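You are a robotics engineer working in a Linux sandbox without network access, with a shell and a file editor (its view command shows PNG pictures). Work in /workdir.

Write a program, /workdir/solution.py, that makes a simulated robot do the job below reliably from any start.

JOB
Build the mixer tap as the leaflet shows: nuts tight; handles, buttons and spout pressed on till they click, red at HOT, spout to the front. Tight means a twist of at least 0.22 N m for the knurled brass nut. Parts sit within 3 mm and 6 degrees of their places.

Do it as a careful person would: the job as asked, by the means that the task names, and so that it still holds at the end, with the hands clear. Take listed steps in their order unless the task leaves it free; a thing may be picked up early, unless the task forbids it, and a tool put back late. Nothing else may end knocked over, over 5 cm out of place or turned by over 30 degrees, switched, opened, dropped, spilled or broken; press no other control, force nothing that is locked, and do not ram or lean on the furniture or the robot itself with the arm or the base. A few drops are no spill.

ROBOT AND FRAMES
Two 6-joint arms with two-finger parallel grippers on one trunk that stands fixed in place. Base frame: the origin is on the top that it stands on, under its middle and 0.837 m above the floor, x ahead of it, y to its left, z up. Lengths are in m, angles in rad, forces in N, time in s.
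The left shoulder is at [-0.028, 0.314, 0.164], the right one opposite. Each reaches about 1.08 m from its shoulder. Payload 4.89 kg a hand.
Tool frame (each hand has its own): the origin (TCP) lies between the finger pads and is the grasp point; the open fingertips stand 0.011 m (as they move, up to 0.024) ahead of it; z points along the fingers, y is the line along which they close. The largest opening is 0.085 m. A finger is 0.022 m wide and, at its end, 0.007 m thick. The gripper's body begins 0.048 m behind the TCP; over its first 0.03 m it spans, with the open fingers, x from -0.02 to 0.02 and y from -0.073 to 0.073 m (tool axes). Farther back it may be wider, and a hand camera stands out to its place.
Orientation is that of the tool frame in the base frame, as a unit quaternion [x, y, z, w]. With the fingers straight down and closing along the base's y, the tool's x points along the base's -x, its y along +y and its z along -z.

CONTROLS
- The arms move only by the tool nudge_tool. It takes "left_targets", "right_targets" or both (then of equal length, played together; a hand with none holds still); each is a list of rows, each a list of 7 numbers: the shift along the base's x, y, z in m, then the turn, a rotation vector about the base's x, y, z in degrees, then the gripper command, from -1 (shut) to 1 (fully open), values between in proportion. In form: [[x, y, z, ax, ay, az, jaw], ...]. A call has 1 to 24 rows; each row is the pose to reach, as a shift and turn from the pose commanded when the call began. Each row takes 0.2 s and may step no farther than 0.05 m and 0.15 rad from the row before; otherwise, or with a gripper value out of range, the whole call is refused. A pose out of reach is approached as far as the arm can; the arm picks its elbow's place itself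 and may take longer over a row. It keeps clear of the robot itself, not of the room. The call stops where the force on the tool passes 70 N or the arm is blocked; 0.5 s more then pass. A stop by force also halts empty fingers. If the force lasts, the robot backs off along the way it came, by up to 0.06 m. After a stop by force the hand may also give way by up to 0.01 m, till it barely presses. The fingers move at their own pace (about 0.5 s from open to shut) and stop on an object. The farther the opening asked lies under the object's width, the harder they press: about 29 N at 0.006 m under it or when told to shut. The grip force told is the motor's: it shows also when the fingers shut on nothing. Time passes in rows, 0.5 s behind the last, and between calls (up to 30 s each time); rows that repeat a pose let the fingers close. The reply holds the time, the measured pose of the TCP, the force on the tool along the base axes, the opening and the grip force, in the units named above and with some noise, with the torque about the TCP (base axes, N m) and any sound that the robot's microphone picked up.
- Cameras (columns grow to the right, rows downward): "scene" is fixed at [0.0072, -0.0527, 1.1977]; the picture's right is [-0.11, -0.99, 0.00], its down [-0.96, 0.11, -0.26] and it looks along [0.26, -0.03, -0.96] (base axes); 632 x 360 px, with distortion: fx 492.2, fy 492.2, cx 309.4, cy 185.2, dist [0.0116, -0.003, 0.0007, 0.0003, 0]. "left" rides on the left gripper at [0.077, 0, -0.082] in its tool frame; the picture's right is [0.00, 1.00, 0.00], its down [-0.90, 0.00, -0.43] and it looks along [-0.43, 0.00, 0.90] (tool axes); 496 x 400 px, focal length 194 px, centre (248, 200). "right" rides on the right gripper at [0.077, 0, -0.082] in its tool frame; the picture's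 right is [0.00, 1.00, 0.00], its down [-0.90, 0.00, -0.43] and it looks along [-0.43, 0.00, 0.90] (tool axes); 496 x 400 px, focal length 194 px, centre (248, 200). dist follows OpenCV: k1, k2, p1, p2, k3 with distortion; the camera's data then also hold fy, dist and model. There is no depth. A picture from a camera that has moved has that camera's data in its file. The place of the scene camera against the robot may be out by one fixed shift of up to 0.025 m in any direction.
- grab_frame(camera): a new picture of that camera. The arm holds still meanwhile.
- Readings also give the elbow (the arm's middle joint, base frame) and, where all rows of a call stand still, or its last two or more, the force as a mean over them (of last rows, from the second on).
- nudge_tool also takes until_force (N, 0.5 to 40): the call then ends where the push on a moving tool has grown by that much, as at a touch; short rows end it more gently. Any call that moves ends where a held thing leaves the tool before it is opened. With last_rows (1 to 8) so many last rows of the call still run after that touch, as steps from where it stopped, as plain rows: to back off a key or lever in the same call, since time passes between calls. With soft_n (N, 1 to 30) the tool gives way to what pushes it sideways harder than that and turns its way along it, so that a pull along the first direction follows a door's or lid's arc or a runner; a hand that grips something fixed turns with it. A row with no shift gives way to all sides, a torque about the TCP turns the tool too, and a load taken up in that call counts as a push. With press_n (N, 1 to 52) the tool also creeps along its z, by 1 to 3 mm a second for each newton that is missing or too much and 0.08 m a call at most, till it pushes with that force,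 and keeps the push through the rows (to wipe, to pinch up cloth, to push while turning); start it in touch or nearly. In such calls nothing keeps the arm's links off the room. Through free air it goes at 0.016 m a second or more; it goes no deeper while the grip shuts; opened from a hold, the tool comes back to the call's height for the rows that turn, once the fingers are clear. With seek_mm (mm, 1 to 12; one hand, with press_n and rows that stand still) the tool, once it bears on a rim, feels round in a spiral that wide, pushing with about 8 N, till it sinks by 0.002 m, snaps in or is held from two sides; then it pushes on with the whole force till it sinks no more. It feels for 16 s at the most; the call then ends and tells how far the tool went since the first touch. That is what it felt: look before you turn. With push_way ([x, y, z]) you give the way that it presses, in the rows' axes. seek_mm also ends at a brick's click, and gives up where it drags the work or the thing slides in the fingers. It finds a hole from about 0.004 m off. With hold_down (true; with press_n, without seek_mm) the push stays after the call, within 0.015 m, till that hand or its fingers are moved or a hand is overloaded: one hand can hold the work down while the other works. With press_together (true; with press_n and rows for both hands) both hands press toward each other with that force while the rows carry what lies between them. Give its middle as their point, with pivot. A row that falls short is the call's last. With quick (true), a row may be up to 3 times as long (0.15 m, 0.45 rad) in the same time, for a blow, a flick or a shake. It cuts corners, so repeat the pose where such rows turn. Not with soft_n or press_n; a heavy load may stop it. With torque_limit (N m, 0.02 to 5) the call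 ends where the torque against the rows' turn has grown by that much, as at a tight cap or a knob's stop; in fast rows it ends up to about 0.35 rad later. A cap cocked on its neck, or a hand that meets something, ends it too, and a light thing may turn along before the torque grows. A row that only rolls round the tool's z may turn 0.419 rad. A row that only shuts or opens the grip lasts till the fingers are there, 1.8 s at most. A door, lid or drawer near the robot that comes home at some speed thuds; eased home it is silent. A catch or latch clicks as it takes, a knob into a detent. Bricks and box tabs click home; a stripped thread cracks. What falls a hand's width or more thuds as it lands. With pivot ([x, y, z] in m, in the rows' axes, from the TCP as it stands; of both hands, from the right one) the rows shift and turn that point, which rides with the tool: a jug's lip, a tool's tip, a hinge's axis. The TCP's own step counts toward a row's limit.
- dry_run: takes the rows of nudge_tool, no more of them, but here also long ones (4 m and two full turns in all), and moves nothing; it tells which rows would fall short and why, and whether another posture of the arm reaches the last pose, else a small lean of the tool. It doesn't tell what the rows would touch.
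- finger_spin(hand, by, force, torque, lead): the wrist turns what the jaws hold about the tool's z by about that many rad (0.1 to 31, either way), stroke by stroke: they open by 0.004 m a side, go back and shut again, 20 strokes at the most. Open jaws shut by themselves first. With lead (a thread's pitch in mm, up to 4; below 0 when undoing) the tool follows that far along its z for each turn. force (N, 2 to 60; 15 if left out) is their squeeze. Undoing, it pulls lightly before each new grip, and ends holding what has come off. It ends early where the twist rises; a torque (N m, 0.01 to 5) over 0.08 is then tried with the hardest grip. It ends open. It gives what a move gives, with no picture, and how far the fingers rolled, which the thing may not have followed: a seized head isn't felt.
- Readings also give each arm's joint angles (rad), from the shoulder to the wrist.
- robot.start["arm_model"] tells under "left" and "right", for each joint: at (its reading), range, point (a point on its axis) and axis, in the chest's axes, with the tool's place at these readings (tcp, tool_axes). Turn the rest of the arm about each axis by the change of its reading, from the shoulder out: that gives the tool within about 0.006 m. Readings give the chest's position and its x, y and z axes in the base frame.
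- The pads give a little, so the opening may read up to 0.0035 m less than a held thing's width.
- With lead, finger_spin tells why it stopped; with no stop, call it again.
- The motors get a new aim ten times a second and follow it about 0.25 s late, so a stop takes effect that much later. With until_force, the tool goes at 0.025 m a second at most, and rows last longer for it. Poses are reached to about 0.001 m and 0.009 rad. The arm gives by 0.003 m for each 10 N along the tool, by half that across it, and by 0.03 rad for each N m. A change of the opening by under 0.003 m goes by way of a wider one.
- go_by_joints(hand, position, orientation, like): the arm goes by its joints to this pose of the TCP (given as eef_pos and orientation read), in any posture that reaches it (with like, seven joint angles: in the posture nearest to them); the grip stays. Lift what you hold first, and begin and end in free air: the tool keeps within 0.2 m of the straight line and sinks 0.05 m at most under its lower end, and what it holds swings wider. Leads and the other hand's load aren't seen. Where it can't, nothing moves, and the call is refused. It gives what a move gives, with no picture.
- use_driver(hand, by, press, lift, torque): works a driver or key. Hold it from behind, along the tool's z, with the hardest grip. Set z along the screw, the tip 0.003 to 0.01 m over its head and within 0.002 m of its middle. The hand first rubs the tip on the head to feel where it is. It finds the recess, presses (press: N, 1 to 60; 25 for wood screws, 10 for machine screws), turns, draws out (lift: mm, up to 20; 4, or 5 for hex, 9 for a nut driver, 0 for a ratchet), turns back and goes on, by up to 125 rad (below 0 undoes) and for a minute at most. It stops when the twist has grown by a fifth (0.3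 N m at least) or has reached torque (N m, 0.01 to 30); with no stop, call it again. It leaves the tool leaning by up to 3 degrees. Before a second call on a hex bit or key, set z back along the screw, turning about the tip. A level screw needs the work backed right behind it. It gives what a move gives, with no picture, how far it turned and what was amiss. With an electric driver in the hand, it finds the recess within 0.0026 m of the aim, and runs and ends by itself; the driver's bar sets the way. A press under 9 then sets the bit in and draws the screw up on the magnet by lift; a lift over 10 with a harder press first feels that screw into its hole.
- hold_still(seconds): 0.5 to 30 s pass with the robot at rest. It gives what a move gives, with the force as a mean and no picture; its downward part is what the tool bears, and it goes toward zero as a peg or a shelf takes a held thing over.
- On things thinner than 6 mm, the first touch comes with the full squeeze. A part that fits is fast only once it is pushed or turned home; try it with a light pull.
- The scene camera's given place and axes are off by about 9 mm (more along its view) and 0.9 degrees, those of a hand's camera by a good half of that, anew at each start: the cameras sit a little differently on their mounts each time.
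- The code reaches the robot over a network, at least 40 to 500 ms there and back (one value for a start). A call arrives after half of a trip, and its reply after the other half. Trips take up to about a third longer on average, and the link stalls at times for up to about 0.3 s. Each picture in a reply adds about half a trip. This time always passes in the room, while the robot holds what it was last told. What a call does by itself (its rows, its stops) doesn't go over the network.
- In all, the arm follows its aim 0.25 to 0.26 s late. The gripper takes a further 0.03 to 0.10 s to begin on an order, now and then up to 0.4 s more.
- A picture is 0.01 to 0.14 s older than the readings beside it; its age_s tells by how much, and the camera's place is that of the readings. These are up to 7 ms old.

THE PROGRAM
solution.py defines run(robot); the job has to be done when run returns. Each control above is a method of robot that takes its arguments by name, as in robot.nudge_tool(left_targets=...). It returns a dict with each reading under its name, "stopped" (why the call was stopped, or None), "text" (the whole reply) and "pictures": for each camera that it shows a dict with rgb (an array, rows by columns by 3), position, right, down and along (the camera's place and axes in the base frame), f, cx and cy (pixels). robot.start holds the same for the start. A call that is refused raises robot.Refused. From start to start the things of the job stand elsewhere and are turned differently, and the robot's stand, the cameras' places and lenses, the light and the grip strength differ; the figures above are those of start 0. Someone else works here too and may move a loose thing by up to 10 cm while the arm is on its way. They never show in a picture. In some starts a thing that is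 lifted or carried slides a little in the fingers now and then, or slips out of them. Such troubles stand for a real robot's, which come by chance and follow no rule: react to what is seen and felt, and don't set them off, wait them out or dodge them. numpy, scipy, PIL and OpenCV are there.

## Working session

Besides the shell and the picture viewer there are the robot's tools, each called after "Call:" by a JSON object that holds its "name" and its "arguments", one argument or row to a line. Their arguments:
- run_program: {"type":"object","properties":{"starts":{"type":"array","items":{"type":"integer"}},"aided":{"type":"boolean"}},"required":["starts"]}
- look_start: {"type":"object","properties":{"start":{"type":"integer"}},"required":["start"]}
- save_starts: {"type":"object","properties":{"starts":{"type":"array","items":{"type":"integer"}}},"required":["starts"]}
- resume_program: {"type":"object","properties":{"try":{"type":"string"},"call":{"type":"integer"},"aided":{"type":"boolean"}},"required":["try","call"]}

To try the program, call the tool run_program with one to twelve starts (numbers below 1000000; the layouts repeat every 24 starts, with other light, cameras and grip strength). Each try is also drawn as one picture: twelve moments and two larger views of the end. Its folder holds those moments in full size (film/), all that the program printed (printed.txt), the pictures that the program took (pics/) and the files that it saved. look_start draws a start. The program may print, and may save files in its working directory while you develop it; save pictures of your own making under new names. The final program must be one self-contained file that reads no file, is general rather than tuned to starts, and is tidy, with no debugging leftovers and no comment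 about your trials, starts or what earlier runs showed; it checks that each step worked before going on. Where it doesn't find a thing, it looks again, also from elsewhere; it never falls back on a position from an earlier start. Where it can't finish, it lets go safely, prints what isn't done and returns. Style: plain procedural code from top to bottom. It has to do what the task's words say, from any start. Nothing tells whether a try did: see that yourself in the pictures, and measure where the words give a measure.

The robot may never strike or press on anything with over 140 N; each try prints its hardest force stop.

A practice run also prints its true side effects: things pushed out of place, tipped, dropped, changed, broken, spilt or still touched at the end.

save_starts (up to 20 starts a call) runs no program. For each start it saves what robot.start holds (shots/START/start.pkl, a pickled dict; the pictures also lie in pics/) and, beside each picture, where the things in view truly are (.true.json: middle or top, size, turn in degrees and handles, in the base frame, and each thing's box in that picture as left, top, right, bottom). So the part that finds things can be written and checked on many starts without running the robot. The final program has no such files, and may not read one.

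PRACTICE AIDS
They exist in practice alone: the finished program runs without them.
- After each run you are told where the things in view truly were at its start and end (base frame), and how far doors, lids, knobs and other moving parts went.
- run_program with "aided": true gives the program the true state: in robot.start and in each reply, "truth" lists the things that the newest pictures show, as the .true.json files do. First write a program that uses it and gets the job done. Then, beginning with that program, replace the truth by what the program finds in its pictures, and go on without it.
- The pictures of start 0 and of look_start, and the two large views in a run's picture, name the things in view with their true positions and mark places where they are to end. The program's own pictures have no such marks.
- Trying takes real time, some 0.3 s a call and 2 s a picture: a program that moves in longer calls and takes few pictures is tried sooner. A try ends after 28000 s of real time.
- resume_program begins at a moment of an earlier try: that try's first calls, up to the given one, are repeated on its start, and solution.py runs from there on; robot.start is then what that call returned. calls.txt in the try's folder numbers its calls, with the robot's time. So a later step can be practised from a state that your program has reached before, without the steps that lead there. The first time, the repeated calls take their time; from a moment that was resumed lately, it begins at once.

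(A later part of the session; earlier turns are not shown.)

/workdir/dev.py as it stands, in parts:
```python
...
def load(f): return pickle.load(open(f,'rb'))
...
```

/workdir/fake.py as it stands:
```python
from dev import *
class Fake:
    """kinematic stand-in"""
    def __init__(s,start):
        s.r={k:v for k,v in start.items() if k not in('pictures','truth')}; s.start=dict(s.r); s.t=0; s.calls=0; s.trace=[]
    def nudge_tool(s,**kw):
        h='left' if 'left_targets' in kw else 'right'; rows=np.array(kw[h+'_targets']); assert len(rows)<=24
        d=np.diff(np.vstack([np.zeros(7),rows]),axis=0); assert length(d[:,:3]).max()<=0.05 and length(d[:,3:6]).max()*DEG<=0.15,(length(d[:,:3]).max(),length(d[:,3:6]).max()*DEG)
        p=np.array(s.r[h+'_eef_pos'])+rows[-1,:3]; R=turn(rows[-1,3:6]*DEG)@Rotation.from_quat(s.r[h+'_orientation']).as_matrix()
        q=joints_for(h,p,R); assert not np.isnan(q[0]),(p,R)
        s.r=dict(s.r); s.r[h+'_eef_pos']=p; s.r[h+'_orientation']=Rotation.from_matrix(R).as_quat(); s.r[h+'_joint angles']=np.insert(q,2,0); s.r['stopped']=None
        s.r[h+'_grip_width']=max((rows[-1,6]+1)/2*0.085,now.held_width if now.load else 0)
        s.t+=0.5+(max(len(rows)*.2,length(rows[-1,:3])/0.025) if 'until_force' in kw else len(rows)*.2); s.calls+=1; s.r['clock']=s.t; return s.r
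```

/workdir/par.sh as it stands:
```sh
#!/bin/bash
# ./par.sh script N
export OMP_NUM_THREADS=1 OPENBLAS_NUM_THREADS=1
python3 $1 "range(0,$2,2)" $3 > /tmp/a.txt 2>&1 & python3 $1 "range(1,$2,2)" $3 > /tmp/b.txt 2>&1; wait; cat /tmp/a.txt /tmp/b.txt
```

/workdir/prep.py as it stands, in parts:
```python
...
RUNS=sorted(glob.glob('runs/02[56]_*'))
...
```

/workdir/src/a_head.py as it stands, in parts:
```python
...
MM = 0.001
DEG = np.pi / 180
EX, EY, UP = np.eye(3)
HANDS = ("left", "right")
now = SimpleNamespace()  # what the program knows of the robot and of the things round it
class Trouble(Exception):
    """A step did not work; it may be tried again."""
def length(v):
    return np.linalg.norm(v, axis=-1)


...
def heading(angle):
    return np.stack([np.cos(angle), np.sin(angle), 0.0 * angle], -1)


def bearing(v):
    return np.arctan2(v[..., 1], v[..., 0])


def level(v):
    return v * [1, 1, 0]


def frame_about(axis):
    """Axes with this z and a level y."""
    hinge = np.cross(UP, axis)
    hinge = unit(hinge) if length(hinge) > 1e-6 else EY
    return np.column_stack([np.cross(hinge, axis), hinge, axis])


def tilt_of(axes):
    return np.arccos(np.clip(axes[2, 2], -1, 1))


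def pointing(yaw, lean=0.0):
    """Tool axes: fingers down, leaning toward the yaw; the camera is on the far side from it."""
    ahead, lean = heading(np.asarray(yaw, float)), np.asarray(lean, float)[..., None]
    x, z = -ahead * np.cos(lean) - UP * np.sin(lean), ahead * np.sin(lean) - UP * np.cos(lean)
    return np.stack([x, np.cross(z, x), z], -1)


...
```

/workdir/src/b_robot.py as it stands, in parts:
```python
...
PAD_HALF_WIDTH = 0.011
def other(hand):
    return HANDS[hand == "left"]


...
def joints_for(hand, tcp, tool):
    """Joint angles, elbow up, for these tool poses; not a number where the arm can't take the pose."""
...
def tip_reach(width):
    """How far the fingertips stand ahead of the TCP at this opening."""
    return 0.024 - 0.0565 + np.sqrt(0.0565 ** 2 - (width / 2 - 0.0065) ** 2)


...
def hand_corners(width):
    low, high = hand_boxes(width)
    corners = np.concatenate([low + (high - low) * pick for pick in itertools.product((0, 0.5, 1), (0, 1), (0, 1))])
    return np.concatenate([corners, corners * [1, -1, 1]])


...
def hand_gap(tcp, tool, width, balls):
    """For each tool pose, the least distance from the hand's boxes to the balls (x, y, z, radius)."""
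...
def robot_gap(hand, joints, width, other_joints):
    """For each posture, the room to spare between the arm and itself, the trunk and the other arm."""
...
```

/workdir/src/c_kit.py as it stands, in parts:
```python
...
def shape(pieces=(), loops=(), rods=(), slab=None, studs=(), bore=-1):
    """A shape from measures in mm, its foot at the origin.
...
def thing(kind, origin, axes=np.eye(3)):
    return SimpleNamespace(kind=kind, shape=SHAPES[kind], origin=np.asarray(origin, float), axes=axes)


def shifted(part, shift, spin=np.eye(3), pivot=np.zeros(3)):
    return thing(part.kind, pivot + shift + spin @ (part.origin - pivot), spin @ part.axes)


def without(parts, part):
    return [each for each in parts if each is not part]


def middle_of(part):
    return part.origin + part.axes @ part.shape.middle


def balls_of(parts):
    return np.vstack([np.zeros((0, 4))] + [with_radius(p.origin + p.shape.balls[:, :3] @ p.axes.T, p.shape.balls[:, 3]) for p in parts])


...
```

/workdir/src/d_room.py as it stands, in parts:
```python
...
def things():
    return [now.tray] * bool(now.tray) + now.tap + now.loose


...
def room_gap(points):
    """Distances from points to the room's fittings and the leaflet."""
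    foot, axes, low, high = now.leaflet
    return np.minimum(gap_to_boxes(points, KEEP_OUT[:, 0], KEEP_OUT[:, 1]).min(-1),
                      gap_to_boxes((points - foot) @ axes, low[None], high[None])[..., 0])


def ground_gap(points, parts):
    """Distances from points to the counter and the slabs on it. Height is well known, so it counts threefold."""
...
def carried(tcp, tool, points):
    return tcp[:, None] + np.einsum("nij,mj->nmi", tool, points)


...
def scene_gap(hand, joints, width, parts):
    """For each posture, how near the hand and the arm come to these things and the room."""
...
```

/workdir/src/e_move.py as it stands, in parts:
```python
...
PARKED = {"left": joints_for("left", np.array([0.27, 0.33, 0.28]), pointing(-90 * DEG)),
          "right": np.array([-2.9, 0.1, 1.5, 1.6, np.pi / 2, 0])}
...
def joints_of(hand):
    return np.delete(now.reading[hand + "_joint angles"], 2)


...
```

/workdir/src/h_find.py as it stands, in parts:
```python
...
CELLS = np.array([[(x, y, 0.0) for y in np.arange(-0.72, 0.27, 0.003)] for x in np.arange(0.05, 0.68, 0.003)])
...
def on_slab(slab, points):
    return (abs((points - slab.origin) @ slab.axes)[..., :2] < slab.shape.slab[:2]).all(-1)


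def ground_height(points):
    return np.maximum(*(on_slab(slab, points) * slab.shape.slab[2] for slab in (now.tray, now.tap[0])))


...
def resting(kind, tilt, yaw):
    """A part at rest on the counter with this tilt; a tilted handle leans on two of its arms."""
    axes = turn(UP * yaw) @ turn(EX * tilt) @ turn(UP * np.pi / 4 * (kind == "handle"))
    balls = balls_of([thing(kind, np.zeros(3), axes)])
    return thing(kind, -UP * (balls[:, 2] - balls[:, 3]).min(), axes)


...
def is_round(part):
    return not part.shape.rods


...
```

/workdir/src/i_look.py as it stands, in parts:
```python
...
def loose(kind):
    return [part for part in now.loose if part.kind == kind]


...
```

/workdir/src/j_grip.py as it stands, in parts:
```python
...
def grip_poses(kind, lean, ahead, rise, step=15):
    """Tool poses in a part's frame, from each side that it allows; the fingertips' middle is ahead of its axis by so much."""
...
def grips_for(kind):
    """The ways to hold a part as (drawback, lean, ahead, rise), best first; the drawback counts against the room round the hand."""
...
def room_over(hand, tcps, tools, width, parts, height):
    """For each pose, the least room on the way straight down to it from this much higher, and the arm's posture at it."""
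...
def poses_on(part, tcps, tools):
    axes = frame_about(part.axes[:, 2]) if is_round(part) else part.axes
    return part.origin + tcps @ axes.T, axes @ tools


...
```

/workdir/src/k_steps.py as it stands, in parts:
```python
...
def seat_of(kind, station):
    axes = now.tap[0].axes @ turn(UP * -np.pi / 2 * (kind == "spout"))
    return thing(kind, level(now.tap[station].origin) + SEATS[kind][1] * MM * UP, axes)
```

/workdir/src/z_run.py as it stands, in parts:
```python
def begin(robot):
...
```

```bash
cd /workdir && pkill -f t18.py; cat /tmp/a.txt /tmp/b.txt
```

```text
0 0 54s seal2 l l0 r4.4 | seal3 l l15 r4.8 | cartridge1 l l0 r6.7 | Tr0/120 | (7s) | nut3 r l15 r6.7 | Tr0/120 | (6s) | nut2 r l25 r5.5 | Tr25/120 | (11s) | handle3 r l25 r4.8 | red button1 r l15 r7.0 | blue button3 r l15 r7.0 | collar2 r l15 r7.0 | spout2 r l15 r7.0
2 1 41s seal1 l l0 r4.4 | seal2 l l0 r4.4 | seal3 l l15 r4.7 | cartridge1 l l0 r6.7 | cartridge3 l l0 r6.7 | riser2 l l0 r5.1 | nut1 l l0 r6.7 | Tl0/120 | nut3 l l0 r6.8 | Tl0/120 | nut2 l l25 r5.6 | Tl25/120 | (13s) | cover1 l l0 r7.0 | handle1 r l25 r4.8 | handle3 r l0 r3.5 | red button1 r l25 r7.0 | blue button3 r l15 r7.1 | spring2[via r t85 l25 r5.5] r l0 r6.0 | collar2 r l15 r7.0 | spout2 r l15 r7.0
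4 5 101s seal2 l l0 r4.4 | seal3 l l0 r4.4 | cartridge1 l l0 r6.7 | cartridge NOPLAN | riser2 l l0 r5.1 | nut1 l l0 r6.8 | Tl0/120 | nut3 l l0 r6.7 | Tl0/120 | nut2 l l35 r6.8 | Tl25/120 | (13s) | cover1 l l0 r7.0 | cover3 l l15 r7.0 | handle1 l l0 r5.0 | handle3 l l25 r4.8 | red button1 l l15 r7.0 | blue button3 l l15 r7.0 | spring2 l l15 r5.9 | collar2 l l0 r7.0 | spout2 l l15 r7.0
6 8 73s seal3 l l0 r4.4 | cartridge1 l l0 r6.7 | cartridge NOPLAN | riser2 l l0 r5.1 | nut1 l l0 r6.7 | Tl0/120 | nut3 l l0 r6.7 | Tl0/120 | nut2 l l25 r5.6 | Tl25/120 | (17s) | cover1 l l0 r7.0 | cover3 l l0 r6.9 | handle1 l l25 r4.8 | (6s) | handle3 l l25 r4.8 | red button1 l l0 r7.0 | blue button3 l l15 r7.0
1 7 66s seal2 l l0 r4.4 | seal3 l l0 r4.4 | cartridge1 l l0 r6.7 | cartridge3 l l0 r6.7 | riser2 l l0 r5.1 | nut1 l l0 r6.7 | Tl0/120 | (13s) | nut3 l l25 r6.8 | Tl0/120 | (10s) | nut2 r l25 r5.4 | Tr25/120 | (16s) | handle1 r l25 r4.8 | handle3 r l25 r4.8 | red button1 r l15 r7.0 | blue button3 r l15 r7.0 | spring2 r l15 r6.0 | collar2 r l25 r7.0
3 2 50s seal1 l l0 r4.4 | seal2 l l15 r4.7 | seal3 l l15 r4.7 | cartridge1 l l0 r6.7 | Tr0/120 | Tr0/120 | nut2 r l25 r5.5 | Tr25/120 | (14s) | handle1 r l0 r3.5 | handle3 r l25 r4.8 | red button1 r l15 r7.0 | blue button3 r l-15 r3.9 | (9s) | spout2 r l15 r7.0
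5 6 39s seal2 l l0 r4.4 | seal3 l l0 r4.4 | cartridge1 l l0 r6.7 | cartridge3 l l0 r6.7 | riser2 l l0 r5.1 | nut1 l l0 r6.8 | Tl0/120 | nut3 l l0 r6.8 | Tl0/120 | nut2 l l25 r5.6 | Tl25/120 | (10s) | cover3[via r t12 l35 r7.0] r l0 r7.0 | (7s) | handle1 r l25 r4.8 | handle3 r l15 r4.3 | red button1 r l15 r7.0 | blue button3 r l15 r7.0 | spout2 r l15 r7.0
7 10 49s seal2 l l0 r4.4 | seal3 l l0 r4.4 | cartridge1 l l0 r6.7 | cartridge3 l l15 r6.2 | riser2 l l0 r5.1 | nut1 l l0 r6.7 | Tl0/120 | (6s) | nut3 l l0 r6.7 | Tl0/120 | (6s) | nut2 l l25 r5.5 | Tl25/120 | (10s) | cover1 l l0 r7.0 | cover3 l l0 r7.0 | handle1 l l25 r4.8 | handle3 l l25 r4.8 | red button1 l l15 r7.0 | blue button3 l l15 r7.0 | spring2 l l0 r6.0 | collar2[via l t20 l14 r7.0] l l0 r7.0 | spout2 l l15 r7.0
9 13 88s seal2 l l0 r4.4 | seal3 l l0 r4.4 | cartridge1 l l0 r6.7 | cartridge NOPLAN | riser2 l l0 r5.1 | nut1 l l0 r6.7 | Tl0/120 | nut3 l l0 r6.7 | Tl0/120 | nut2[via l t27 l0 r5.4] l l25 r5.4 | Tl25/120 | (25s) | cover1 l l0 r7.0 | (7s) | cover3 r l15 r7.0 | (6s) | handle1 r l25 r4.8 | (7s) | handle3 r l15 r4.3 | red button1 r l15 r7.0 | blue button3 r l15 r7.0 | spout2 r l15 r7.0
11 16 96s seal2 l l0 r4.4 | seal3 l l0 r4.4 | cartridge1 l l0 r6.7 | cartridge3 l l0 r6.7 | riser2 l l0 r5.1 | nut1 l l0 r6.8 | Tl0/120 | nut3 l l0 r6.7 | Tl0/85 | (14s) | nut2 l l35 r3.7 | Tl25/120 | (35s) | cover1 l l15 r7.0 | (8s) | cover3 r l15 r7.0 | handle3 r l15 r4.3 | red button1 r l15 r7.0 | blue button3 r l15 r7.0 | spring2[via r t85 l45 r7.0] r l0 r6.0 | collar2 l l0 r7.1 | spout2 l l15 r7.0
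```

```bash
cd /workdir && cat > t19.py <<'E'
from fake import *
from prep import RUNS
for i in (4,6,9):
    X=load(f'cache/things{i}.pk'); n=int(RUNS[i].split('start')[1])%24
    begin(Fake(load(f'shots/{n}/start.pkl'))); now.leaflet=X[-1]; P=[thing(*x) for x in X[:-1]]
    now.tray,now.tap,now.loose=P[0],P[1:5],P[5:]; now.busy='right'
    p=[p for p in loose('cartridge') if tilt_of(p.axes)>0.5][0]; print(i,p.origin,p.axes[:,2],tilt_of(p.axes)/DEG,balls_of([p])[:,2].min()/MM,[(q.kind,round(length(level(middle_of(q)-middle_of(p)))/MM)) for q in now.loose if length(level(middle_of(q)-middle_of(p)))<0.1], (middle_of(p)-now.tray.origin)@now.tray.axes)
    for d,*g in grips_for('cartridge'):
        t,R=poses_on(p,*grip_poses('cartridge',*g)); fair=(abs(R[:,2,1])<0.18)&(R[:,2,2]<-0.45)
        if fair.any() and abs(g[0])>0.5: print('  ',round(g[0]/DEG),g[1:],[ (h[0],room_over(h,t[fair],R[fair],0.032,things(),0.08)[0].max().round(4)) for h in HANDS], (ground_gap(carried(t[fair],R[fair],hand_corners(0.032)),things()).min(1)/MM).max().round(1), (hand_gap(t[fair],R[fair],0.032,balls_of([p]))/MM).max().round(1))
E
python3 t19.py
```

```text
4 [ 0.34 -0.2   0.01] [-0.    0.98  0.21] 78.03880643479796 -0.4637112894678406 [('cartridge', 0)] [-0.    0.18  0.02]
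   35 [0.007, 0] [('l', np.float64(-0.0093)), ('r', np.float64(-0.0093))] 0.4 4.6
   35 [0.0035, 0] [('l', np.float64(-0.007)), ('r', np.float64(-0.007))] 3.7 5.3
   -35 [0.007, 0] [('l', np.float64(-0.0163)), ('r', np.float64(-0.0163))] 0.4 4.6
   45 [0.007, 0] [('l', np.float64(-0.003)), ('r', np.float64(-0.003))] 1.3 4.5
   35 [0, 0] [('l', np.float64(-0.0052)), ('r', np.float64(-0.0052))] 4.4 6.5
   -35 [0.0035, 0] [('l', np.float64(-0.0135)), ('r', np.float64(-0.0135))] 3.7 5.3
   45 [0.0035, 0] [('l', np.float64(-0.002)), ('r', np.float64(-0.002))] 2.1 5.0
   -45 [0.007, 0] [('l', np.float64(-0.0071)), ('r', np.float64(-0.0071))] 1.3 4.5
   35 [0.007, 0.003] [('l', np.float64(-0.0096)), ('r', np.float64(-0.0096))] -0.0 6.8
   -35 [0, 0] [('l', np.float64(-0.0106)), ('r', np.float64(-0.0106))] 4.4 6.5
   60 [0.007, 0] [('l', np.float64(-0.0011)), ('r', np.float64(-0.0011))] 0.1 4.3
   45 [0.007, 0.003] [('l', np.float64(-0.0041)), ('r', np.float64(-0.0041))] -1.6 6.7
   35 [0.0035, 0.003] [('l', np.float64(-0.0073)), ('r', np.float64(-0.0073))] 0.7 7.1
   -45 [0.0035, 0] [('l', np.float64(-0.0071)), ('r', np.float64(-0.0071))] 2.1 5.0
   60 [0.0035, 0] [('l', np.float64(0.0007)), ('r', np.float64(0.0007))] 1.8 4.5
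   -35 [0.007, 0.003] [('l', np.float64(-0.0181)), ('r', np.float64(-0.0181))] -0.0 6.8
   45 [0, 0] [('l', np.float64(0.0005)), ('r', np.float64(0.0005))] 5.3 6.1
   -60 [0.007, 0] [('l', np.float64(-0.0011)), ('r', np.float64(-0.0011))] 0.1 4.3
   -45 [0.007, 0.003] [('l', np.float64(-0.0071)), ('r', np.float64(-0.0071))] -1.6 6.7
   -35 [0.0035, 0.003] [('l', np.float64(-0.0152)), ('r', np.float64(-0.0152))] 0.7 7.1
   -60 [0.0035, 0] [('l', np.float64(0.0007)), ('r', np.float64(0.0007))] 1.8 4.5
   45 [0.0035, 0.003] [('l', np.float64(-0.0018)), ('r', np.float64(-0.0018))] -0.9 7.0
   -45 [0, 0] [('l', np.float64(-0.006)), ('r', np.float64(-0.006))] 5.3 6.1
   60 [0.007, 0.003] [('l', np.float64(-0.0029)), ('r', np.float64(-0.0029))] -1.9 6.5
   -45 [0.0035, 0.003] [('l', np.float64(-0.006)), ('r', np.float64(-0.006))] -0.9 7.0
   60 [0.0035, 0.003] [('l', np.float64(-0.0019)), ('r', np.float64(-0.0019))] -1.1 6.6
   -60 [0.007, 0.003] [('l', np.float64(-0.0029)), ('r', np.float64(-0.0029))] -1.9 6.5
   -60 [0.0035, 0.003] [('l', np.float64(-0.0019)), ('r', np.float64(-0.0019))] -1.1 6.6
6 [ 0.51 -0.4   0.01] [ 0.98  0.12 -0.17] 99.70892640879087 -1.4484453731723796 [('cartridge', 0), ('spout', 90)] [ 0.19 -0.09  0.01]
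   45 [0.007, 0] [('l', np.float64(-1.0)), ('r', np.float64(-0.112))] -18.8 4.4
   45 [0.0035, 0] [('l', np.float64(-1.0)), ('r', np.float64(-0.1126))] -8.4 5.1
   -45 [0.007, 0] [('l', np.float64(-1.0)), ('r', np.float64(-0.112))] -62.8 4.4
   60 [0.007, 0] [('l', np.float64(-1.0)), ('r', np.float64(-0.0688))] -13.4 4.4
   45 [0.007, 0.003] [('l', np.float64(-1.0)), ('r', np.float64(-0.115))] -20.3 6.6
   -45 [0.0035, 0] [('l', np.float64(-1.0)), ('r', np.float64(-0.1126))] -52.4 5.1
   60 [0.0035, 0] [('l', np.float64(-1.0)), ('r', np.float64(-0.0694))] -3.0 4.4
   45 [0, 0] [('l', np.float64(-1.0)), ('r', np.float64(-0.1132))] 1.9 6.1
   -60 [0.007, 0] [('l', np.float64(-1.0)), ('r', np.float64(-0.0688))] -13.4 4.4
   -45 [0.007, 0.003] [('l', np.float64(-1.0)), ('r', np.float64(-1.0))] -64.3 6.6
   -60 [0.0035, 0] [('l', np.float64(-1.0)), ('r', np.float64(-0.0694))] -3.0 4.4
   45 [0.0035, 0.003] [('l', np.float64(-1.0)), ('r', np.float64(-0.1155))] -9.9 7.1
   -45 [0, 0] [('l', np.float64(-1.0)), ('r', np.float64(-1.0))] -42.1 6.1
   60 [0.007, 0.003] [('l', np.float64(-1.0)), ('r', np.float64(-0.0717))] -14.9 6.5
   -45 [0.0035, 0.003] [('l', np.float64(-1.0)), ('r', np.float64(-1.0))] -53.9 7.1
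   60 [0.0035, 0.003] [('l', np.float64(-1.0)), ('r', np.float64(-0.0723))] -4.5 6.5
   -60 [0.007, 0.003] [('l', np.float64(-1.0)), ('r', np.float64(-0.0717))] -14.9 6.5
   -60 [0.0035, 0.003] [('l', np.float64(-1.0)), ('r', np.float64(-0.0723))] -4.5 6.5
9 [ 0.5  -0.37  0.01] [ 0.98 -0.07 -0.18] 100.28685721760793 -1.7877389369850871 [('cartridge', 0), ('riser', 89), ('cover', 59)] [0.19 0.01 0.01]
   45 [0.007, 0] [('l', np.float64(-1.0)), ('r', np.float64(-0.1087))] -20.5 4.6
   45 [0.0035, 0] [('l', np.float64(-1.0)), ('r', np.float64(-0.1093))] -10.1 5.0
   -45 [0.007, 0] [('l', np.float64(-1.0)), ('r', np.float64(-1.0))] -68.6 4.6
   60 [0.007, 0] [('l', np.float64(-1.0)), ('r', np.float64(-0.0655))] -15.2 4.3
   45 [0.007, 0.003] [('l', np.float64(-1.0)), ('r', np.float64(-0.1117))] -22.1 6.7
   -45 [0.0035, 0] [('l', np.float64(-1.0)), ('r', np.float64(-1.0))] -58.2 5.0
   60 [0.0035, 0] [('l', np.float64(-1.0)), ('r', np.float64(-0.0661))] -4.8 4.5
   45 [0, 0] [('l', np.float64(-1.0)), ('r', np.float64(-0.11))] 0.2 6.2
   -60 [0.007, 0] [('l', np.float64(-1.0)), ('r', np.float64(-1.0))] -15.2 4.3
   -45 [0.007, 0.003] [('l', np.float64(-1.0)), ('r', np.float64(-1.0))] -70.2 6.7
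   -60 [0.0035, 0] [('l', np.float64(-1.0)), ('r', np.float64(-1.0))] -4.8 4.5
   45 [0.0035, 0.003] [('l', np.float64(-1.0)), ('r', np.float64(-0.1123))] -11.7 7.0
   -45 [0, 0] [('l', np.float64(-1.0)), ('r', np.float64(-1.0))] -47.9 6.2
   60 [0.007, 0.003] [('l', np.float64(-1.0)), ('r', np.float64(-0.0685))] -16.8 6.5
   -45 [0.0035, 0.003] [('l', np.float64(-1.0)), ('r', np.float64(-1.0))] -59.8 7.0
   60 [0.0035, 0.003] [('l', np.float64(-1.0)), ('r', np.float64(-0.0691))] -6.5 6.6
   -60 [0.007, 0.003] [('l', np.float64(-1.0)), ('r', np.float64(-1.0))] -16.8 6.5
   -60 [0.0035, 0.003] [('l', np.float64(-1.0)), ('r', np.float64(-1.0))] -6.5 6.6
```

```bash
cd /workdir && cat > src/j_grip.py <<'E'


# ---------------------------------------------------------------- choosing a grip

# For each kind (mm): its width in the fingers, how near to its foot they may come, and the top of the band that they can hold.
GRIPS = {kind: np.array(measures) * MM for kind, measures in {
    "seal": (18, 3.3, 6), "cartridge": (17.8, 12.5, 26), "riser": (15, 55, 100), "nut": (35.4, 3, 15), "cover": (44, 5, 19),
    "handle": (37, 9, 22), "red button": (17.6, 2.5, 9), "blue button": (17.6, 2.5, 9), "spring": (24, 30, 60),
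    "collar": (28, 2.5, 10), "spout": (16, 52, 85)}.items()}
ENOUGH_ROOM, LEAST_ROOM, RELEASE = 0.005, 0.002, 0.009


def grip_poses(kind, lean, ahead, rise, step=15):
    """Tool poses in a part's frame, from each side that it allows; the fingertips' middle is ahead of its axis by so much."""
    width, low, _ = GRIPS[kind]
    sides = np.array({"handle": (45, 135, 225, 315), "spout": (0, 180, 90, 270)}.get(kind, range(0, 360, step))) * DEG
    tools = pointing(sides, lean)
    tips = heading(sides) * ahead * np.sign(lean) + UP * (low + rise + PAD_HALF_WIDTH * abs(np.sin(lean)))
    return tips - tools[..., 2] * tip_reach(width), tools


def grips_for(part):
    """The ways to hold a part as (drawback, lean, ahead, rise), best first; the drawback counts against the room round the hand."""
    width, low, top = GRIPS[part.kind]
    axis, tilt, grips = np.arange(low, top, 0.2 * MM)[:, None] * UP, tilt_of(part.axes), []
    leans = np.array([0, 15, 25, 35, 45, 60, 75, 90, 110, 135, 180]) * DEG
    for lean, ahead, rise in itertools.product([*leans, *-leans[1:-1]], (0, 0.0035, 0.007), (0, 0.003, 0.012)):
        tcps, tools = grip_poses(part.kind, lean, ahead, rise)
        on_pad = (axis - tcps[0]) @ tools[0]
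        held = ((abs(on_pad[:, 0]) < PAD_HALF_WIDTH) & (on_pad[:, 2] < tip_reach(width))).sum() * 0.2 * MM / min(top - low, 0.012)
        slant = abs(abs(lean) - tilt) if tilt > 1 else abs(lean)
        if held > 0.4 and (lean or not ahead) and abs(abs(lean) - tilt) < 62 * DEG:
            grips.append((0.003 * slant * (3 if part.kind == "handle" else 1) + 0.0003 * (lean < 0) + 0.002 * (1 - min(held, 1))
                          + 0.05 * (ahead + rise), lean, ahead, rise))
    return sorted(grips)


def room_for(hand, joints, width, parts):
    """For each posture, the room round the hand and the arm; -1 where it meets the robot."""
    return np.where(robot_gap(hand, joints, width, PARKED[other(hand)]) > 0, scene_gap(hand, joints, width, parts), -1)


def obstacles(handled):
    """All things; those being handled are known best, so the hand may come nearer to them."""
    shrunk = [thing(part.kind, part.origin, part.axes) for part in handled]
    for part in shrunk:
        part.shape = SimpleNamespace(**{**vars(part.shape), "balls": part.shape.balls - [0, 0, 0, 0.003]})
    return [part for part in things() if not any(part is each for each in handled)] + shrunk


def approaches(hand, part, poses, width, parts, height):
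    """These grips on a part, each with the arm's posture and the least room on the way straight down from this much higher."""
    axes = frame_about(part.axes[:, 2]) if is_round(part) else part.axes
    tcps, tools, rises = part.origin + poses[0] @ axes.T, axes @ poses[1], np.array([0, 0.01, 0.025, *np.linspace(0.045, height, 3)])
    joints = joints_for(hand, tcps[:, None] + rises[:, None] * UP, np.repeat(tools[:, None], len(rises), 1))
    fair = (abs(np.diff(joints, axis=1)) < 0.6).all((1, 2)) & (abs(tools[:, 2, 1]) < 0.18) & (tools[:, 2, 2] < -0.45)
    rooms = np.where(fair, 2 * ENOUGH_ROOM, -1.0)
    for k in range(len(rises)):
        clear = rooms > LEAST_ROOM
        if clear.any():
            rooms[clear] = np.minimum(rooms[clear], room_for(hand, joints[clear, k], width, parts))
    return SimpleNamespace(tcps=tcps, tools=tools, joints=np.nan_to_num(joints[:, 0]), rooms=np.where(rooms > LEAST_ROOM, rooms, -1))


def stack_under(place):
    return [part for part in now.tap[1:] if length(level(part.origin - place)) < 0.02]


def top_over(place):
    """The height of what stands at a place."""
    return max([place[2]] + [part.origin[2] + part.shape.height for part in stack_under(place)])


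def plan_move(part, goal):
    """The hand, opening and tool poses with the most room for taking a part up and putting it at a goal; None if there are none."""
    width, best, least = GRIPS[part.kind][0], None, -0.1
    at_part, at_goal = obstacles([part]), without(obstacles(stack_under(goal.origin)), part)
    drop = max(0.08, top_over(goal.origin) + 0.03 - goal.origin[2])
    for (drawback, *grip), hand, spare in itertools.product(grips_for(part), (now.busy, other(now.busy)), (0.014, 0.008)):
        drawback += 0.0005 * (hand != now.busy) + 0.0015 * (spare < 0.01)
        if ENOUGH_ROOM - drawback <= least or abs(abs(grip[0]) - tilt_of(goal.axes)) > 62 * DEG:
            continue
        poses = grip_poses(part.kind, *grip)
        takes = approaches(hand, part, poses, width + spare, at_part, 0.08)
        if takes.rooms.max() - drawback <= least:
            continue
        puts = approaches(hand, shifted(goal, 0.002 * UP), poses, width + RELEASE, at_goal, drop)
        rooms = np.minimum(takes.rooms[:, None], puts.rooms)
        if part.kind == "spout":
            rooms = np.where(np.eye(4), rooms - [0, 0.0005, 0.003, 0.003], -1)
        rolls = abs(takes.joints[:, 5:] - puts.joints[:, 5]) + abs(takes.joints[:, 5:] - joints_of(hand)[5])
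        merits = 5 * np.minimum(rooms, ENOUGH_ROOM) + takes.rooms[:, None] + puts.rooms - 0.0005 * rolls
        i, j = np.unravel_index(merits.argmax(), merits.shape)
        if min(rooms[i, j], ENOUGH_ROOM) - drawback > least:
            least = min(rooms[i, j], ENOUGH_ROOM) - drawback
            best = SimpleNamespace(part=part, goal=goal, hand=hand, opening=width + spare, merit=least, grip=grip, room=rooms[i, j],
                                   tcp=takes.tcps[i], tool=takes.tools[i], last_tool=puts.tools[j])
    return best


def free_spots(part):
    """Clear, flat places between the tray and the tap or on the tray, the roomier and nearer first."""
    corners = now.tray.origin + (now.tray.shape.slab * [[1, 1, 0], [-1, 1, 0], [-1, -1, 0], [1, -1, 0]]) @ now.tray.axes.T
    hull = cv2.convexHull(np.float32([*corners, now.tap[0].origin])[:, :2].copy())
    spots = np.array([cell for cell in CELLS[::4, ::4].reshape(-1, 3) if cv2.pointPolygonTest(hull, tuple(cell[:2]), True) > 0.02])
    balls = balls_of(without(things(), part))
    gaps = cdist(spots[:, :2], balls[:, :2]) - balls[:, 3]
    merits = np.minimum(gaps.min(1), 0.045) + 0.3 * np.minimum(gaps[:, balls[:, 2] > 0.02].min(1), 0.1) - 0.03 * length(spots - part.origin)
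    merits[(gaps.min(1) < 0.024) | on_slab(now.tap[0], spots) | (room_gap(spots + 0.1 * UP) < 0.08)] = -1
    chosen = []
    for k in np.argsort(-merits):
        if merits[k] > -1 and len(chosen) < 4 and all(length(level(spots[k] - spot)) > 0.05 for spot in chosen):
            chosen.append(spots[k] + ground_height(spots[k]) * UP)
    return chosen


def plan_standing(part, spots):
    return next(filter(None, (plan_move(part, thing(part.kind, spot)) for spot in spots)), None)


def plan_relay(part):
    """A move that stands an awkward part on a free spot, or else lays it there so that it can be stood up next."""
    spots, tilt = free_spots(part), tilt_of(part.axes)
    plan = plan_standing(part, spots)
    for spot, yaw in itertools.product(spots if tilt > 1 else [], np.arange(0, 360, 45) * DEG):
        if not plan:
            lying = resting(part.kind, tilt if tilt < 2 else np.pi / 2, yaw)
            lying = shifted(lying, spot - level(middle_of(lying)))
            plan = plan_standing(lying, [spot]) and plan_move(part, lying)
    return plan


def plan_turning(nut):
    """The hand and the tool poses round a nut's foot, clockwise, of the longest stroke that there is room for."""
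    best, most, parts = None, 0, obstacles(stack_under(nut.origin)[:1] + [nut])
    for lean, hand in itertools.product(np.array([0, 30, 40, 20, -30, -40]) * DEG, (now.busy, other(now.busy))):
        ease = 1 - 0.3 * abs(lean) - 0.1 * (hand != now.busy)
        if 11 * ease > most:
            tcps, tools = grip_poses("nut", lean, 0.004, 0, step=10)
            ways = approaches(hand, nut, (tcps[::-1], tools[::-1]), GRIPS["nut"][0] + RELEASE, parts, top_over(nut.origin) - 0.03)
            roomy = ways.rooms > ENOUGH_ROOM
            onward = roomy & np.roll(roomy, -1) & (abs(np.roll(ways.joints, -1, 0) - ways.joints) < 0.45).all(1)
            counts = np.array([np.append(np.roll(onward, -first), False).argmin() for first in range(36)])
            first, count = counts.argmax(), counts.max()
            if count >= 4 and min(count, 11) * ease > most:
                stroke = (first + max(count - 12, 0) // 2 + np.arange(min(count, 12) + 1)) % 36
                most, best = min(count, 11) * ease, (hand, ways.tcps[stroke] - nut.origin, ways.tools[stroke])
    if not best:
        raise Trouble("there is no room to turn the nut")
    return best
E
cat > t18.py <<'E'
from fake import *
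from prep import RUNS
for i in eval(sys.argv[1]):
    X=load(f'cache/things{i}.pk'); n=int(RUNS[i].split('start')[1])%24
    begin(Fake(load(f'shots/{n}/start.pkl'))); now.leaflet=X[-1]; P=[thing(*x) for x in X[:-1]]
    now.tray,now.tap,now.loose=P[0],P[1:5],P[5:]; now.busy='right'; o=[]; t0=time.time()
    for kind,st in STEPS:
        t1=time.time(); goal=seat_of(kind,st); note=''
        for _ in range(4):
            plans=list(filter(None,[plan_move(p,goal) for p in loose(kind) if tilt_of(p.axes)<5*DEG]))
            if plans: break
            p=loose(kind)[0]; pl=plan_relay(p)
            if not pl: break
            note+='[via %s t%d>%d l%d r%.1f %s]'%(pl.hand[0],tilt_of(p.axes)/DEG,tilt_of(pl.goal.axes)/DEG,round(pl.grip[0]/DEG),pl.room/MM,pl.goal.origin)
            now.loose=without(now.loose,p)+[pl.goal]
        if not plans: o.append(f'{kind} NOPLAN'); now.loose=without(now.loose,p); now.tap.append(goal); continue
        pl=max(plans,key=lambda x:x.merit); p=pl.part; sw=now.busy!=pl.hand; now.busy=pl.hand
        if note or sw or pl.grip[0] or pl.room<0.0045: o.append('%s%d%s %s l%d r%.1f'%(kind,st,note,pl.hand[0],round(pl.grip[0]/DEG),pl.room/MM))
        now.loose=without(now.loose,p); goal.origin[2]=SEATS[kind][2]*MM; now.tap.append(goal)
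        if kind=='nut':
            h,tc,tl=plan_turning(goal); o.append('T%s%d/%d'%(h[0],round(np.arcsin(tl[0][2,0])/-DEG),10*len(tc)-10)); now.busy=h
        if time.time()-t1>6: o.append('(%ds)'%(time.time()-t1))
    print(i,n,'%ds'%(time.time()-t0),' | '.join(o),flush=True)
E
timeout 500 ./par.sh t18.py 14 || (pkill -f t18.py; cat /tmp/a.txt /tmp/b.txt)
```

```text
0 0 20s seal2 l l0 r5.5 | seal3 l l15 r6.1 | cartridge3 r l0 r7.4 | Tr0/120 | nut3 r l15 r7.5 | Tl0/110 | nut2 l l25 r8.1 | Tl30/120 | handle1 r l0 r8.0 | handle3 r l0 r3.2 | red button1 r l15 r10.0 | blue button3 r l15 r9.9 | collar2 r l15 r8.1
2 1 30s seal1 l l0 r5.5 | seal3 l l15 r6.0 | Tl0/120 | Tl0/110 | nut2 l l25 r8.2 | Tl30/90 | (16s) | cover3 r l0 r10.0 | handle1 r l0 r3.5 | handle3 r l0 r3.5 | red button1 r l25 r10.0 | blue button3 r l15 r10.0 | spring2[via l t85>0 l60 r10.0 [ 0.24 -0.2   0.  ]] r l0 r8.8 | collar2 r l15 r10.0
4 5 38s seal2 l l0 r5.5 | cartridge3[via l t78>78 l110 r6.5 [ 0.34 -0.24  0.02]][via l t78>0 l-60 r7.2 [ 0.34 -0.26  0.01]] l l0 r7.4 | (13s) | Tl0/120 | Tr0/120 | nut2 r l25 r8.1 | Tr30/80 | (12s) | handle3 r l0 r3.2 | red button1 r l15 r10.0 | blue button3 r l15 r10.0 | spring2 l l15 r8.8 | spout2 r l0 r6.5
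6 8 37s seal3 l l0 r5.5 | cartridge3[via r t99>99 l-90 r6.9 [ 0.26 -0.02  0.01]][via l t99>0 l45 r6.2 [ 0.28 -0.04  0.  ]] l l0 r7.4 | Tl0/120 | Tr0/120 | nut2 r l25 r8.0 | Tr30/90 | (18s) | cover3 l l0 r10.0 | handle1 l l0 r3.3 | handle3 r l0 r3.0 | red button1 l l0 r8.7 | blue button3 l l15 r10.0 | spring2 r l0 r8.9
8 12 48s seal2 l l0 r5.5 | cartridge3 r l15 r9.1 | Tr0/120 | Tr0/110 | nut2[via l t25>0 l35 r7.2 [ 0.25 -0.13  0.  ]] r l25 r8.1 | Tr30/80 | (31s) | handle1 r l0 r3.3 | handle3 r l0 r3.2 | red button1 r l15 r10.0 | blue button3 r l15 r10.0 | spring2[via r t92>92 l90 r6.8 [ 0.39 -0.13  0.01]][via r t92>0 l60 r10.0 [ 0.39 -0.16  0.  ]] r l0 r9.1 | collar2 l l0 r8.4 | spout2 r l0 r6.5
10 15 25s seal1 l l0 r5.5 | seal2 l l15 r6.0 | seal3 l l15 r6.0 | cartridge3[via r t5>0 l15 r9.1 [ 0.39 -0.25  0.  ]] l l0 r7.4 | riser2 r l0 r7.4 | Tl0/120 | nut3 r l0 r9.6 | Tr0/120 | nut2 r l25 r8.1 | Tr30/120 | (6s) | cover3 r l25 r6.2 | handle1 r l0 r3.3 | handle3 r l0 r3.3 | red button1 r l15 r10.0 | blue button3 l l25 r4.7 | spring2 r l0 r9.0 | collar2[via l t27>0 l45 r6.6 [ 0.39 -0.25  0.  ]] r l0 r10.0
12 20 39s seal1 l l0 r5.5 | seal3 l l15 r5.9 | Tl0/120 | Tl0/100 | nut2[via r t24>0 l-60 r6.8 [ 0.28 -0.22  0.  ]] l l25 r8.2 | Tl30/80 | (24s) | cover3 r l0 r8.9 | handle1 r l0 r3.3 | handle3 r l0 r3.2 | red button1 r l25 r10.0 | blue button3 r l15 r4.0 | collar2 r l15 r8.2
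1 7 25s seal2 l l0 r5.5 | Tl0/120 | nut3 r l15 r9.8 | Tr0/120 | nut2 r l25 r7.9 | Tr30/80 | (8s) | handle1 r l15 r7.3 | handle3 r l15 r7.3 | red button1 r l15 r10.0 | blue button3 r l15 r10.0 | spring2 l l0 r9.0 | collar2 l l15 r10.0 | spout2 r l0 r6.5
3 2 36s seal1 l l0 r5.5 | seal2 l l15 r5.9 | seal3 l l15 r5.9 | cartridge3 r l0 r7.4 | Tr0/120 | Tr0/100 | nut2 r l25 r8.1 | Tr30/90 | (16s) | handle1 r l0 r3.5 | handle3 r l0 r3.2 | red button1 r l15 r10.0 | blue button3 r l-15 r4.0 | (6s)
5 6 20s seal2 l l0 r5.5 | Tr0/120 | Tr0/100 | nut2 r l25 r4.8 | Tr30/120 | (8s) | cover3[via r t12>0 l35 r10.0 [ 0.35 -0.16  0.  ]] r l0 r10.0 | handle1 r l0 r3.1 | handle3 r l0 r3.0 | red button1 r l15 r10.0 | blue button3 r l15 r10.0
7 10 20s seal2 l l0 r5.4 | cartridge3 r l0 r5.0 | Tr30/110 | Tr0/120 | nut2 r l25 r8.1 | Tr30/120 | handle1 r l0 r3.3 | handle3 r l0 r3.2 | red button1 r l15 r10.0 | blue button3 r l15 r10.0 | collar2[via r t20>0 l0 r6.6 [ 0.41 -0.16  0.  ]] r l0 r10.0
9 13 46s seal2 l l0 r5.4 | cartridge3[via r t100>100 l90 r6.9 [ 0.31 -0.12  0.01]][via l t100>0 l45 r5.6 [ 0.34 -0.12  0.  ]] l l0 r7.4 | (6s) | Tl0/120 | Tl0/120 | nut2[via l t27>0 l0 r5.4 [ 0.28 -0.16  0.  ]] l l25 r8.0 | Tl30/90 | (28s) | cover3 r l15 r10.0 | handle1 r l0 r3.2 | handle3 r l0 r3.1 | red button1 r l15 r10.0 | blue button3 r l15 r10.0
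Traceback (most recent call last):
  File "/workdir/t18.py", line 21, in <module>
    h,tc,tl=plan_turning(goal); o.append('T%s%d/%d'%(h[0],round(np.arcsin(tl[0][2,0])/-DEG),10*len(tc)-10)); now.busy=h
            ~~~~~~~~~~~~^^^^^^
  File "<string>", line 1224, in plan_turning
dev.Trouble: there is no room to turn the nut
```

```bash
cd /workdir && cat > t19.py <<'E'
from fake import *
from prep import RUNS
def setup(i):
    X=load(f'cache/things{i}.pk'); n=int(RUNS[i].split('start')[1])%24
    begin(Fake(load(f'shots/{n}/start.pkl'))); now.leaflet=X[-1]; P=[thing(*x) for x in X[:-1]]
    now.tray,now.tap,now.loose=P[0],P[1:5],P[5:]; now.busy='right'
def why(h,tcp,tool,w,parts):
    q=joints_for(h,tcp,tool)[None]
    if np.isnan(q[0,0]): return 'ik'
    r=robot_gap(h,q,w,PARKED[other(h)])[0]
    g=[(scene_gap(h,q,w,[p])[0],p.kind) for p in parts]; g0=scene_gap(h,q,w,[])[0]
    m=min(g); 
    return 'rob%.0f'%(r/MM) if r<0 else 'room%.0f'%(g0/MM) if g0<=m[0] else '%s%.0f'%(m[1][:4],m[0]/MM)
if __name__=='__main__':
    setup(3); now.loose=[p for p in now.loose if p.kind not in('riser','cartridge','cover','nut')]
    for p in loose('handle'):
        t,R=grip_poses('handle',0,0,0); print(p.origin,bearing(p.axes[:,0])/DEG,[[why('right',p.origin+p.axes@a+z*UP,p.axes@b,0.051,obstacles([p])) for z in (0,.025,.045,.08)] for a,b in zip(t,R)])
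    setup(11); now.loose=[p for p in now.loose if p.kind not in('riser','cartridge','nut','seal')]; print(now.tap[0].origin,bearing(now.tap[0].axes[:,0])/DEG)
    for k,s in STEPS[:9]: now.tap.append(seat_of(k,s))
    nut=now.tap[-1]
    for h in HANDS:
      for lean in (30,40,-30):
        t,R=grip_poses('nut',lean*DEG,0.004,0,step=15); print(h,lean,*[why(h,nut.origin+a,b,0.0444,obstacles([nut,now.tap[2]])) for a,b in zip(t,R)])
E
python3 t19.py
```

```text
[ 0.37 -0.57  0.01] 93.28381244272458 [['ik', 'ik', 'ik', 'ik'], ['spou-9', 'spou11', 'spou17', 'spou26'], ['spou-6', 'spou-6', 'spou-1', 'spou17'], ['spou3', 'spou11', 'spou17', 'spou26']]
[ 0.37 -0.49  0.01] 93.33663178860814 [['ik', 'ik', 'ik', 'ik'], ['spou-6', 'spou-6', 'spou1', 'spou19'], ['spou3', 'spou17', 'spou23', 'spou29'], ['spou-6', 'spou-6', 'spou1', 'spou19']]
[ 0.21 -0.01  0.  ] -170.9671016710942
left 30 rob-19 rob-12 nut7 nut7 cart5 nut7 nut7 nut7 ik ik nut7 nut7 nut7 nut7 nut7 nut7 cart5 nut7 nut7 nut7 nut7 cart4 nut7 rob-16
left 40 rob-41 rob-27 rob-12 cart4 cart0 nut7 nut7 nut7 ik ik cart2 nut7 nut7 nut7 nut7 cart4 cart0 nut7 nut7 nut7 nut7 cart3 cart2 rob-34
left -30 nut7 nut7 nut7 nut7 cart5 nut7 nut7 nut7 nut7 cart4 nut7 nut7 nut7 nut7 nut7 nut7 cart5 nut7 nut7 nut7 nut7 cart4 nut7 nut7
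right 30 rob-19 rob-12 nut7 nut7 cart5 nut7 nut7 nut7 nut7 cart4 nut7 nut7 nut7 nut7 nut7 ik ik nut7 nut7 nut7 nut7 cart4 nut7 rob-16
right 40 rob-41 rob-27 nut7 cart4 cart0 nut7 nut7 nut7 nut7 cart3 cart2 nut7 nut7 nut7 nut7 ik ik nut7 nut7 nut7 nut7 cart3 rob-11 rob-34
right -30 nut7 nut7 nut7 nut7 cart5 nut7 nut7 nut7 nut7 cart4 nut7 nut7 nut7 nut7 nut7 nut7 cart5 nut7 nut7 nut7 nut7 cart4 nut7 nut7
```

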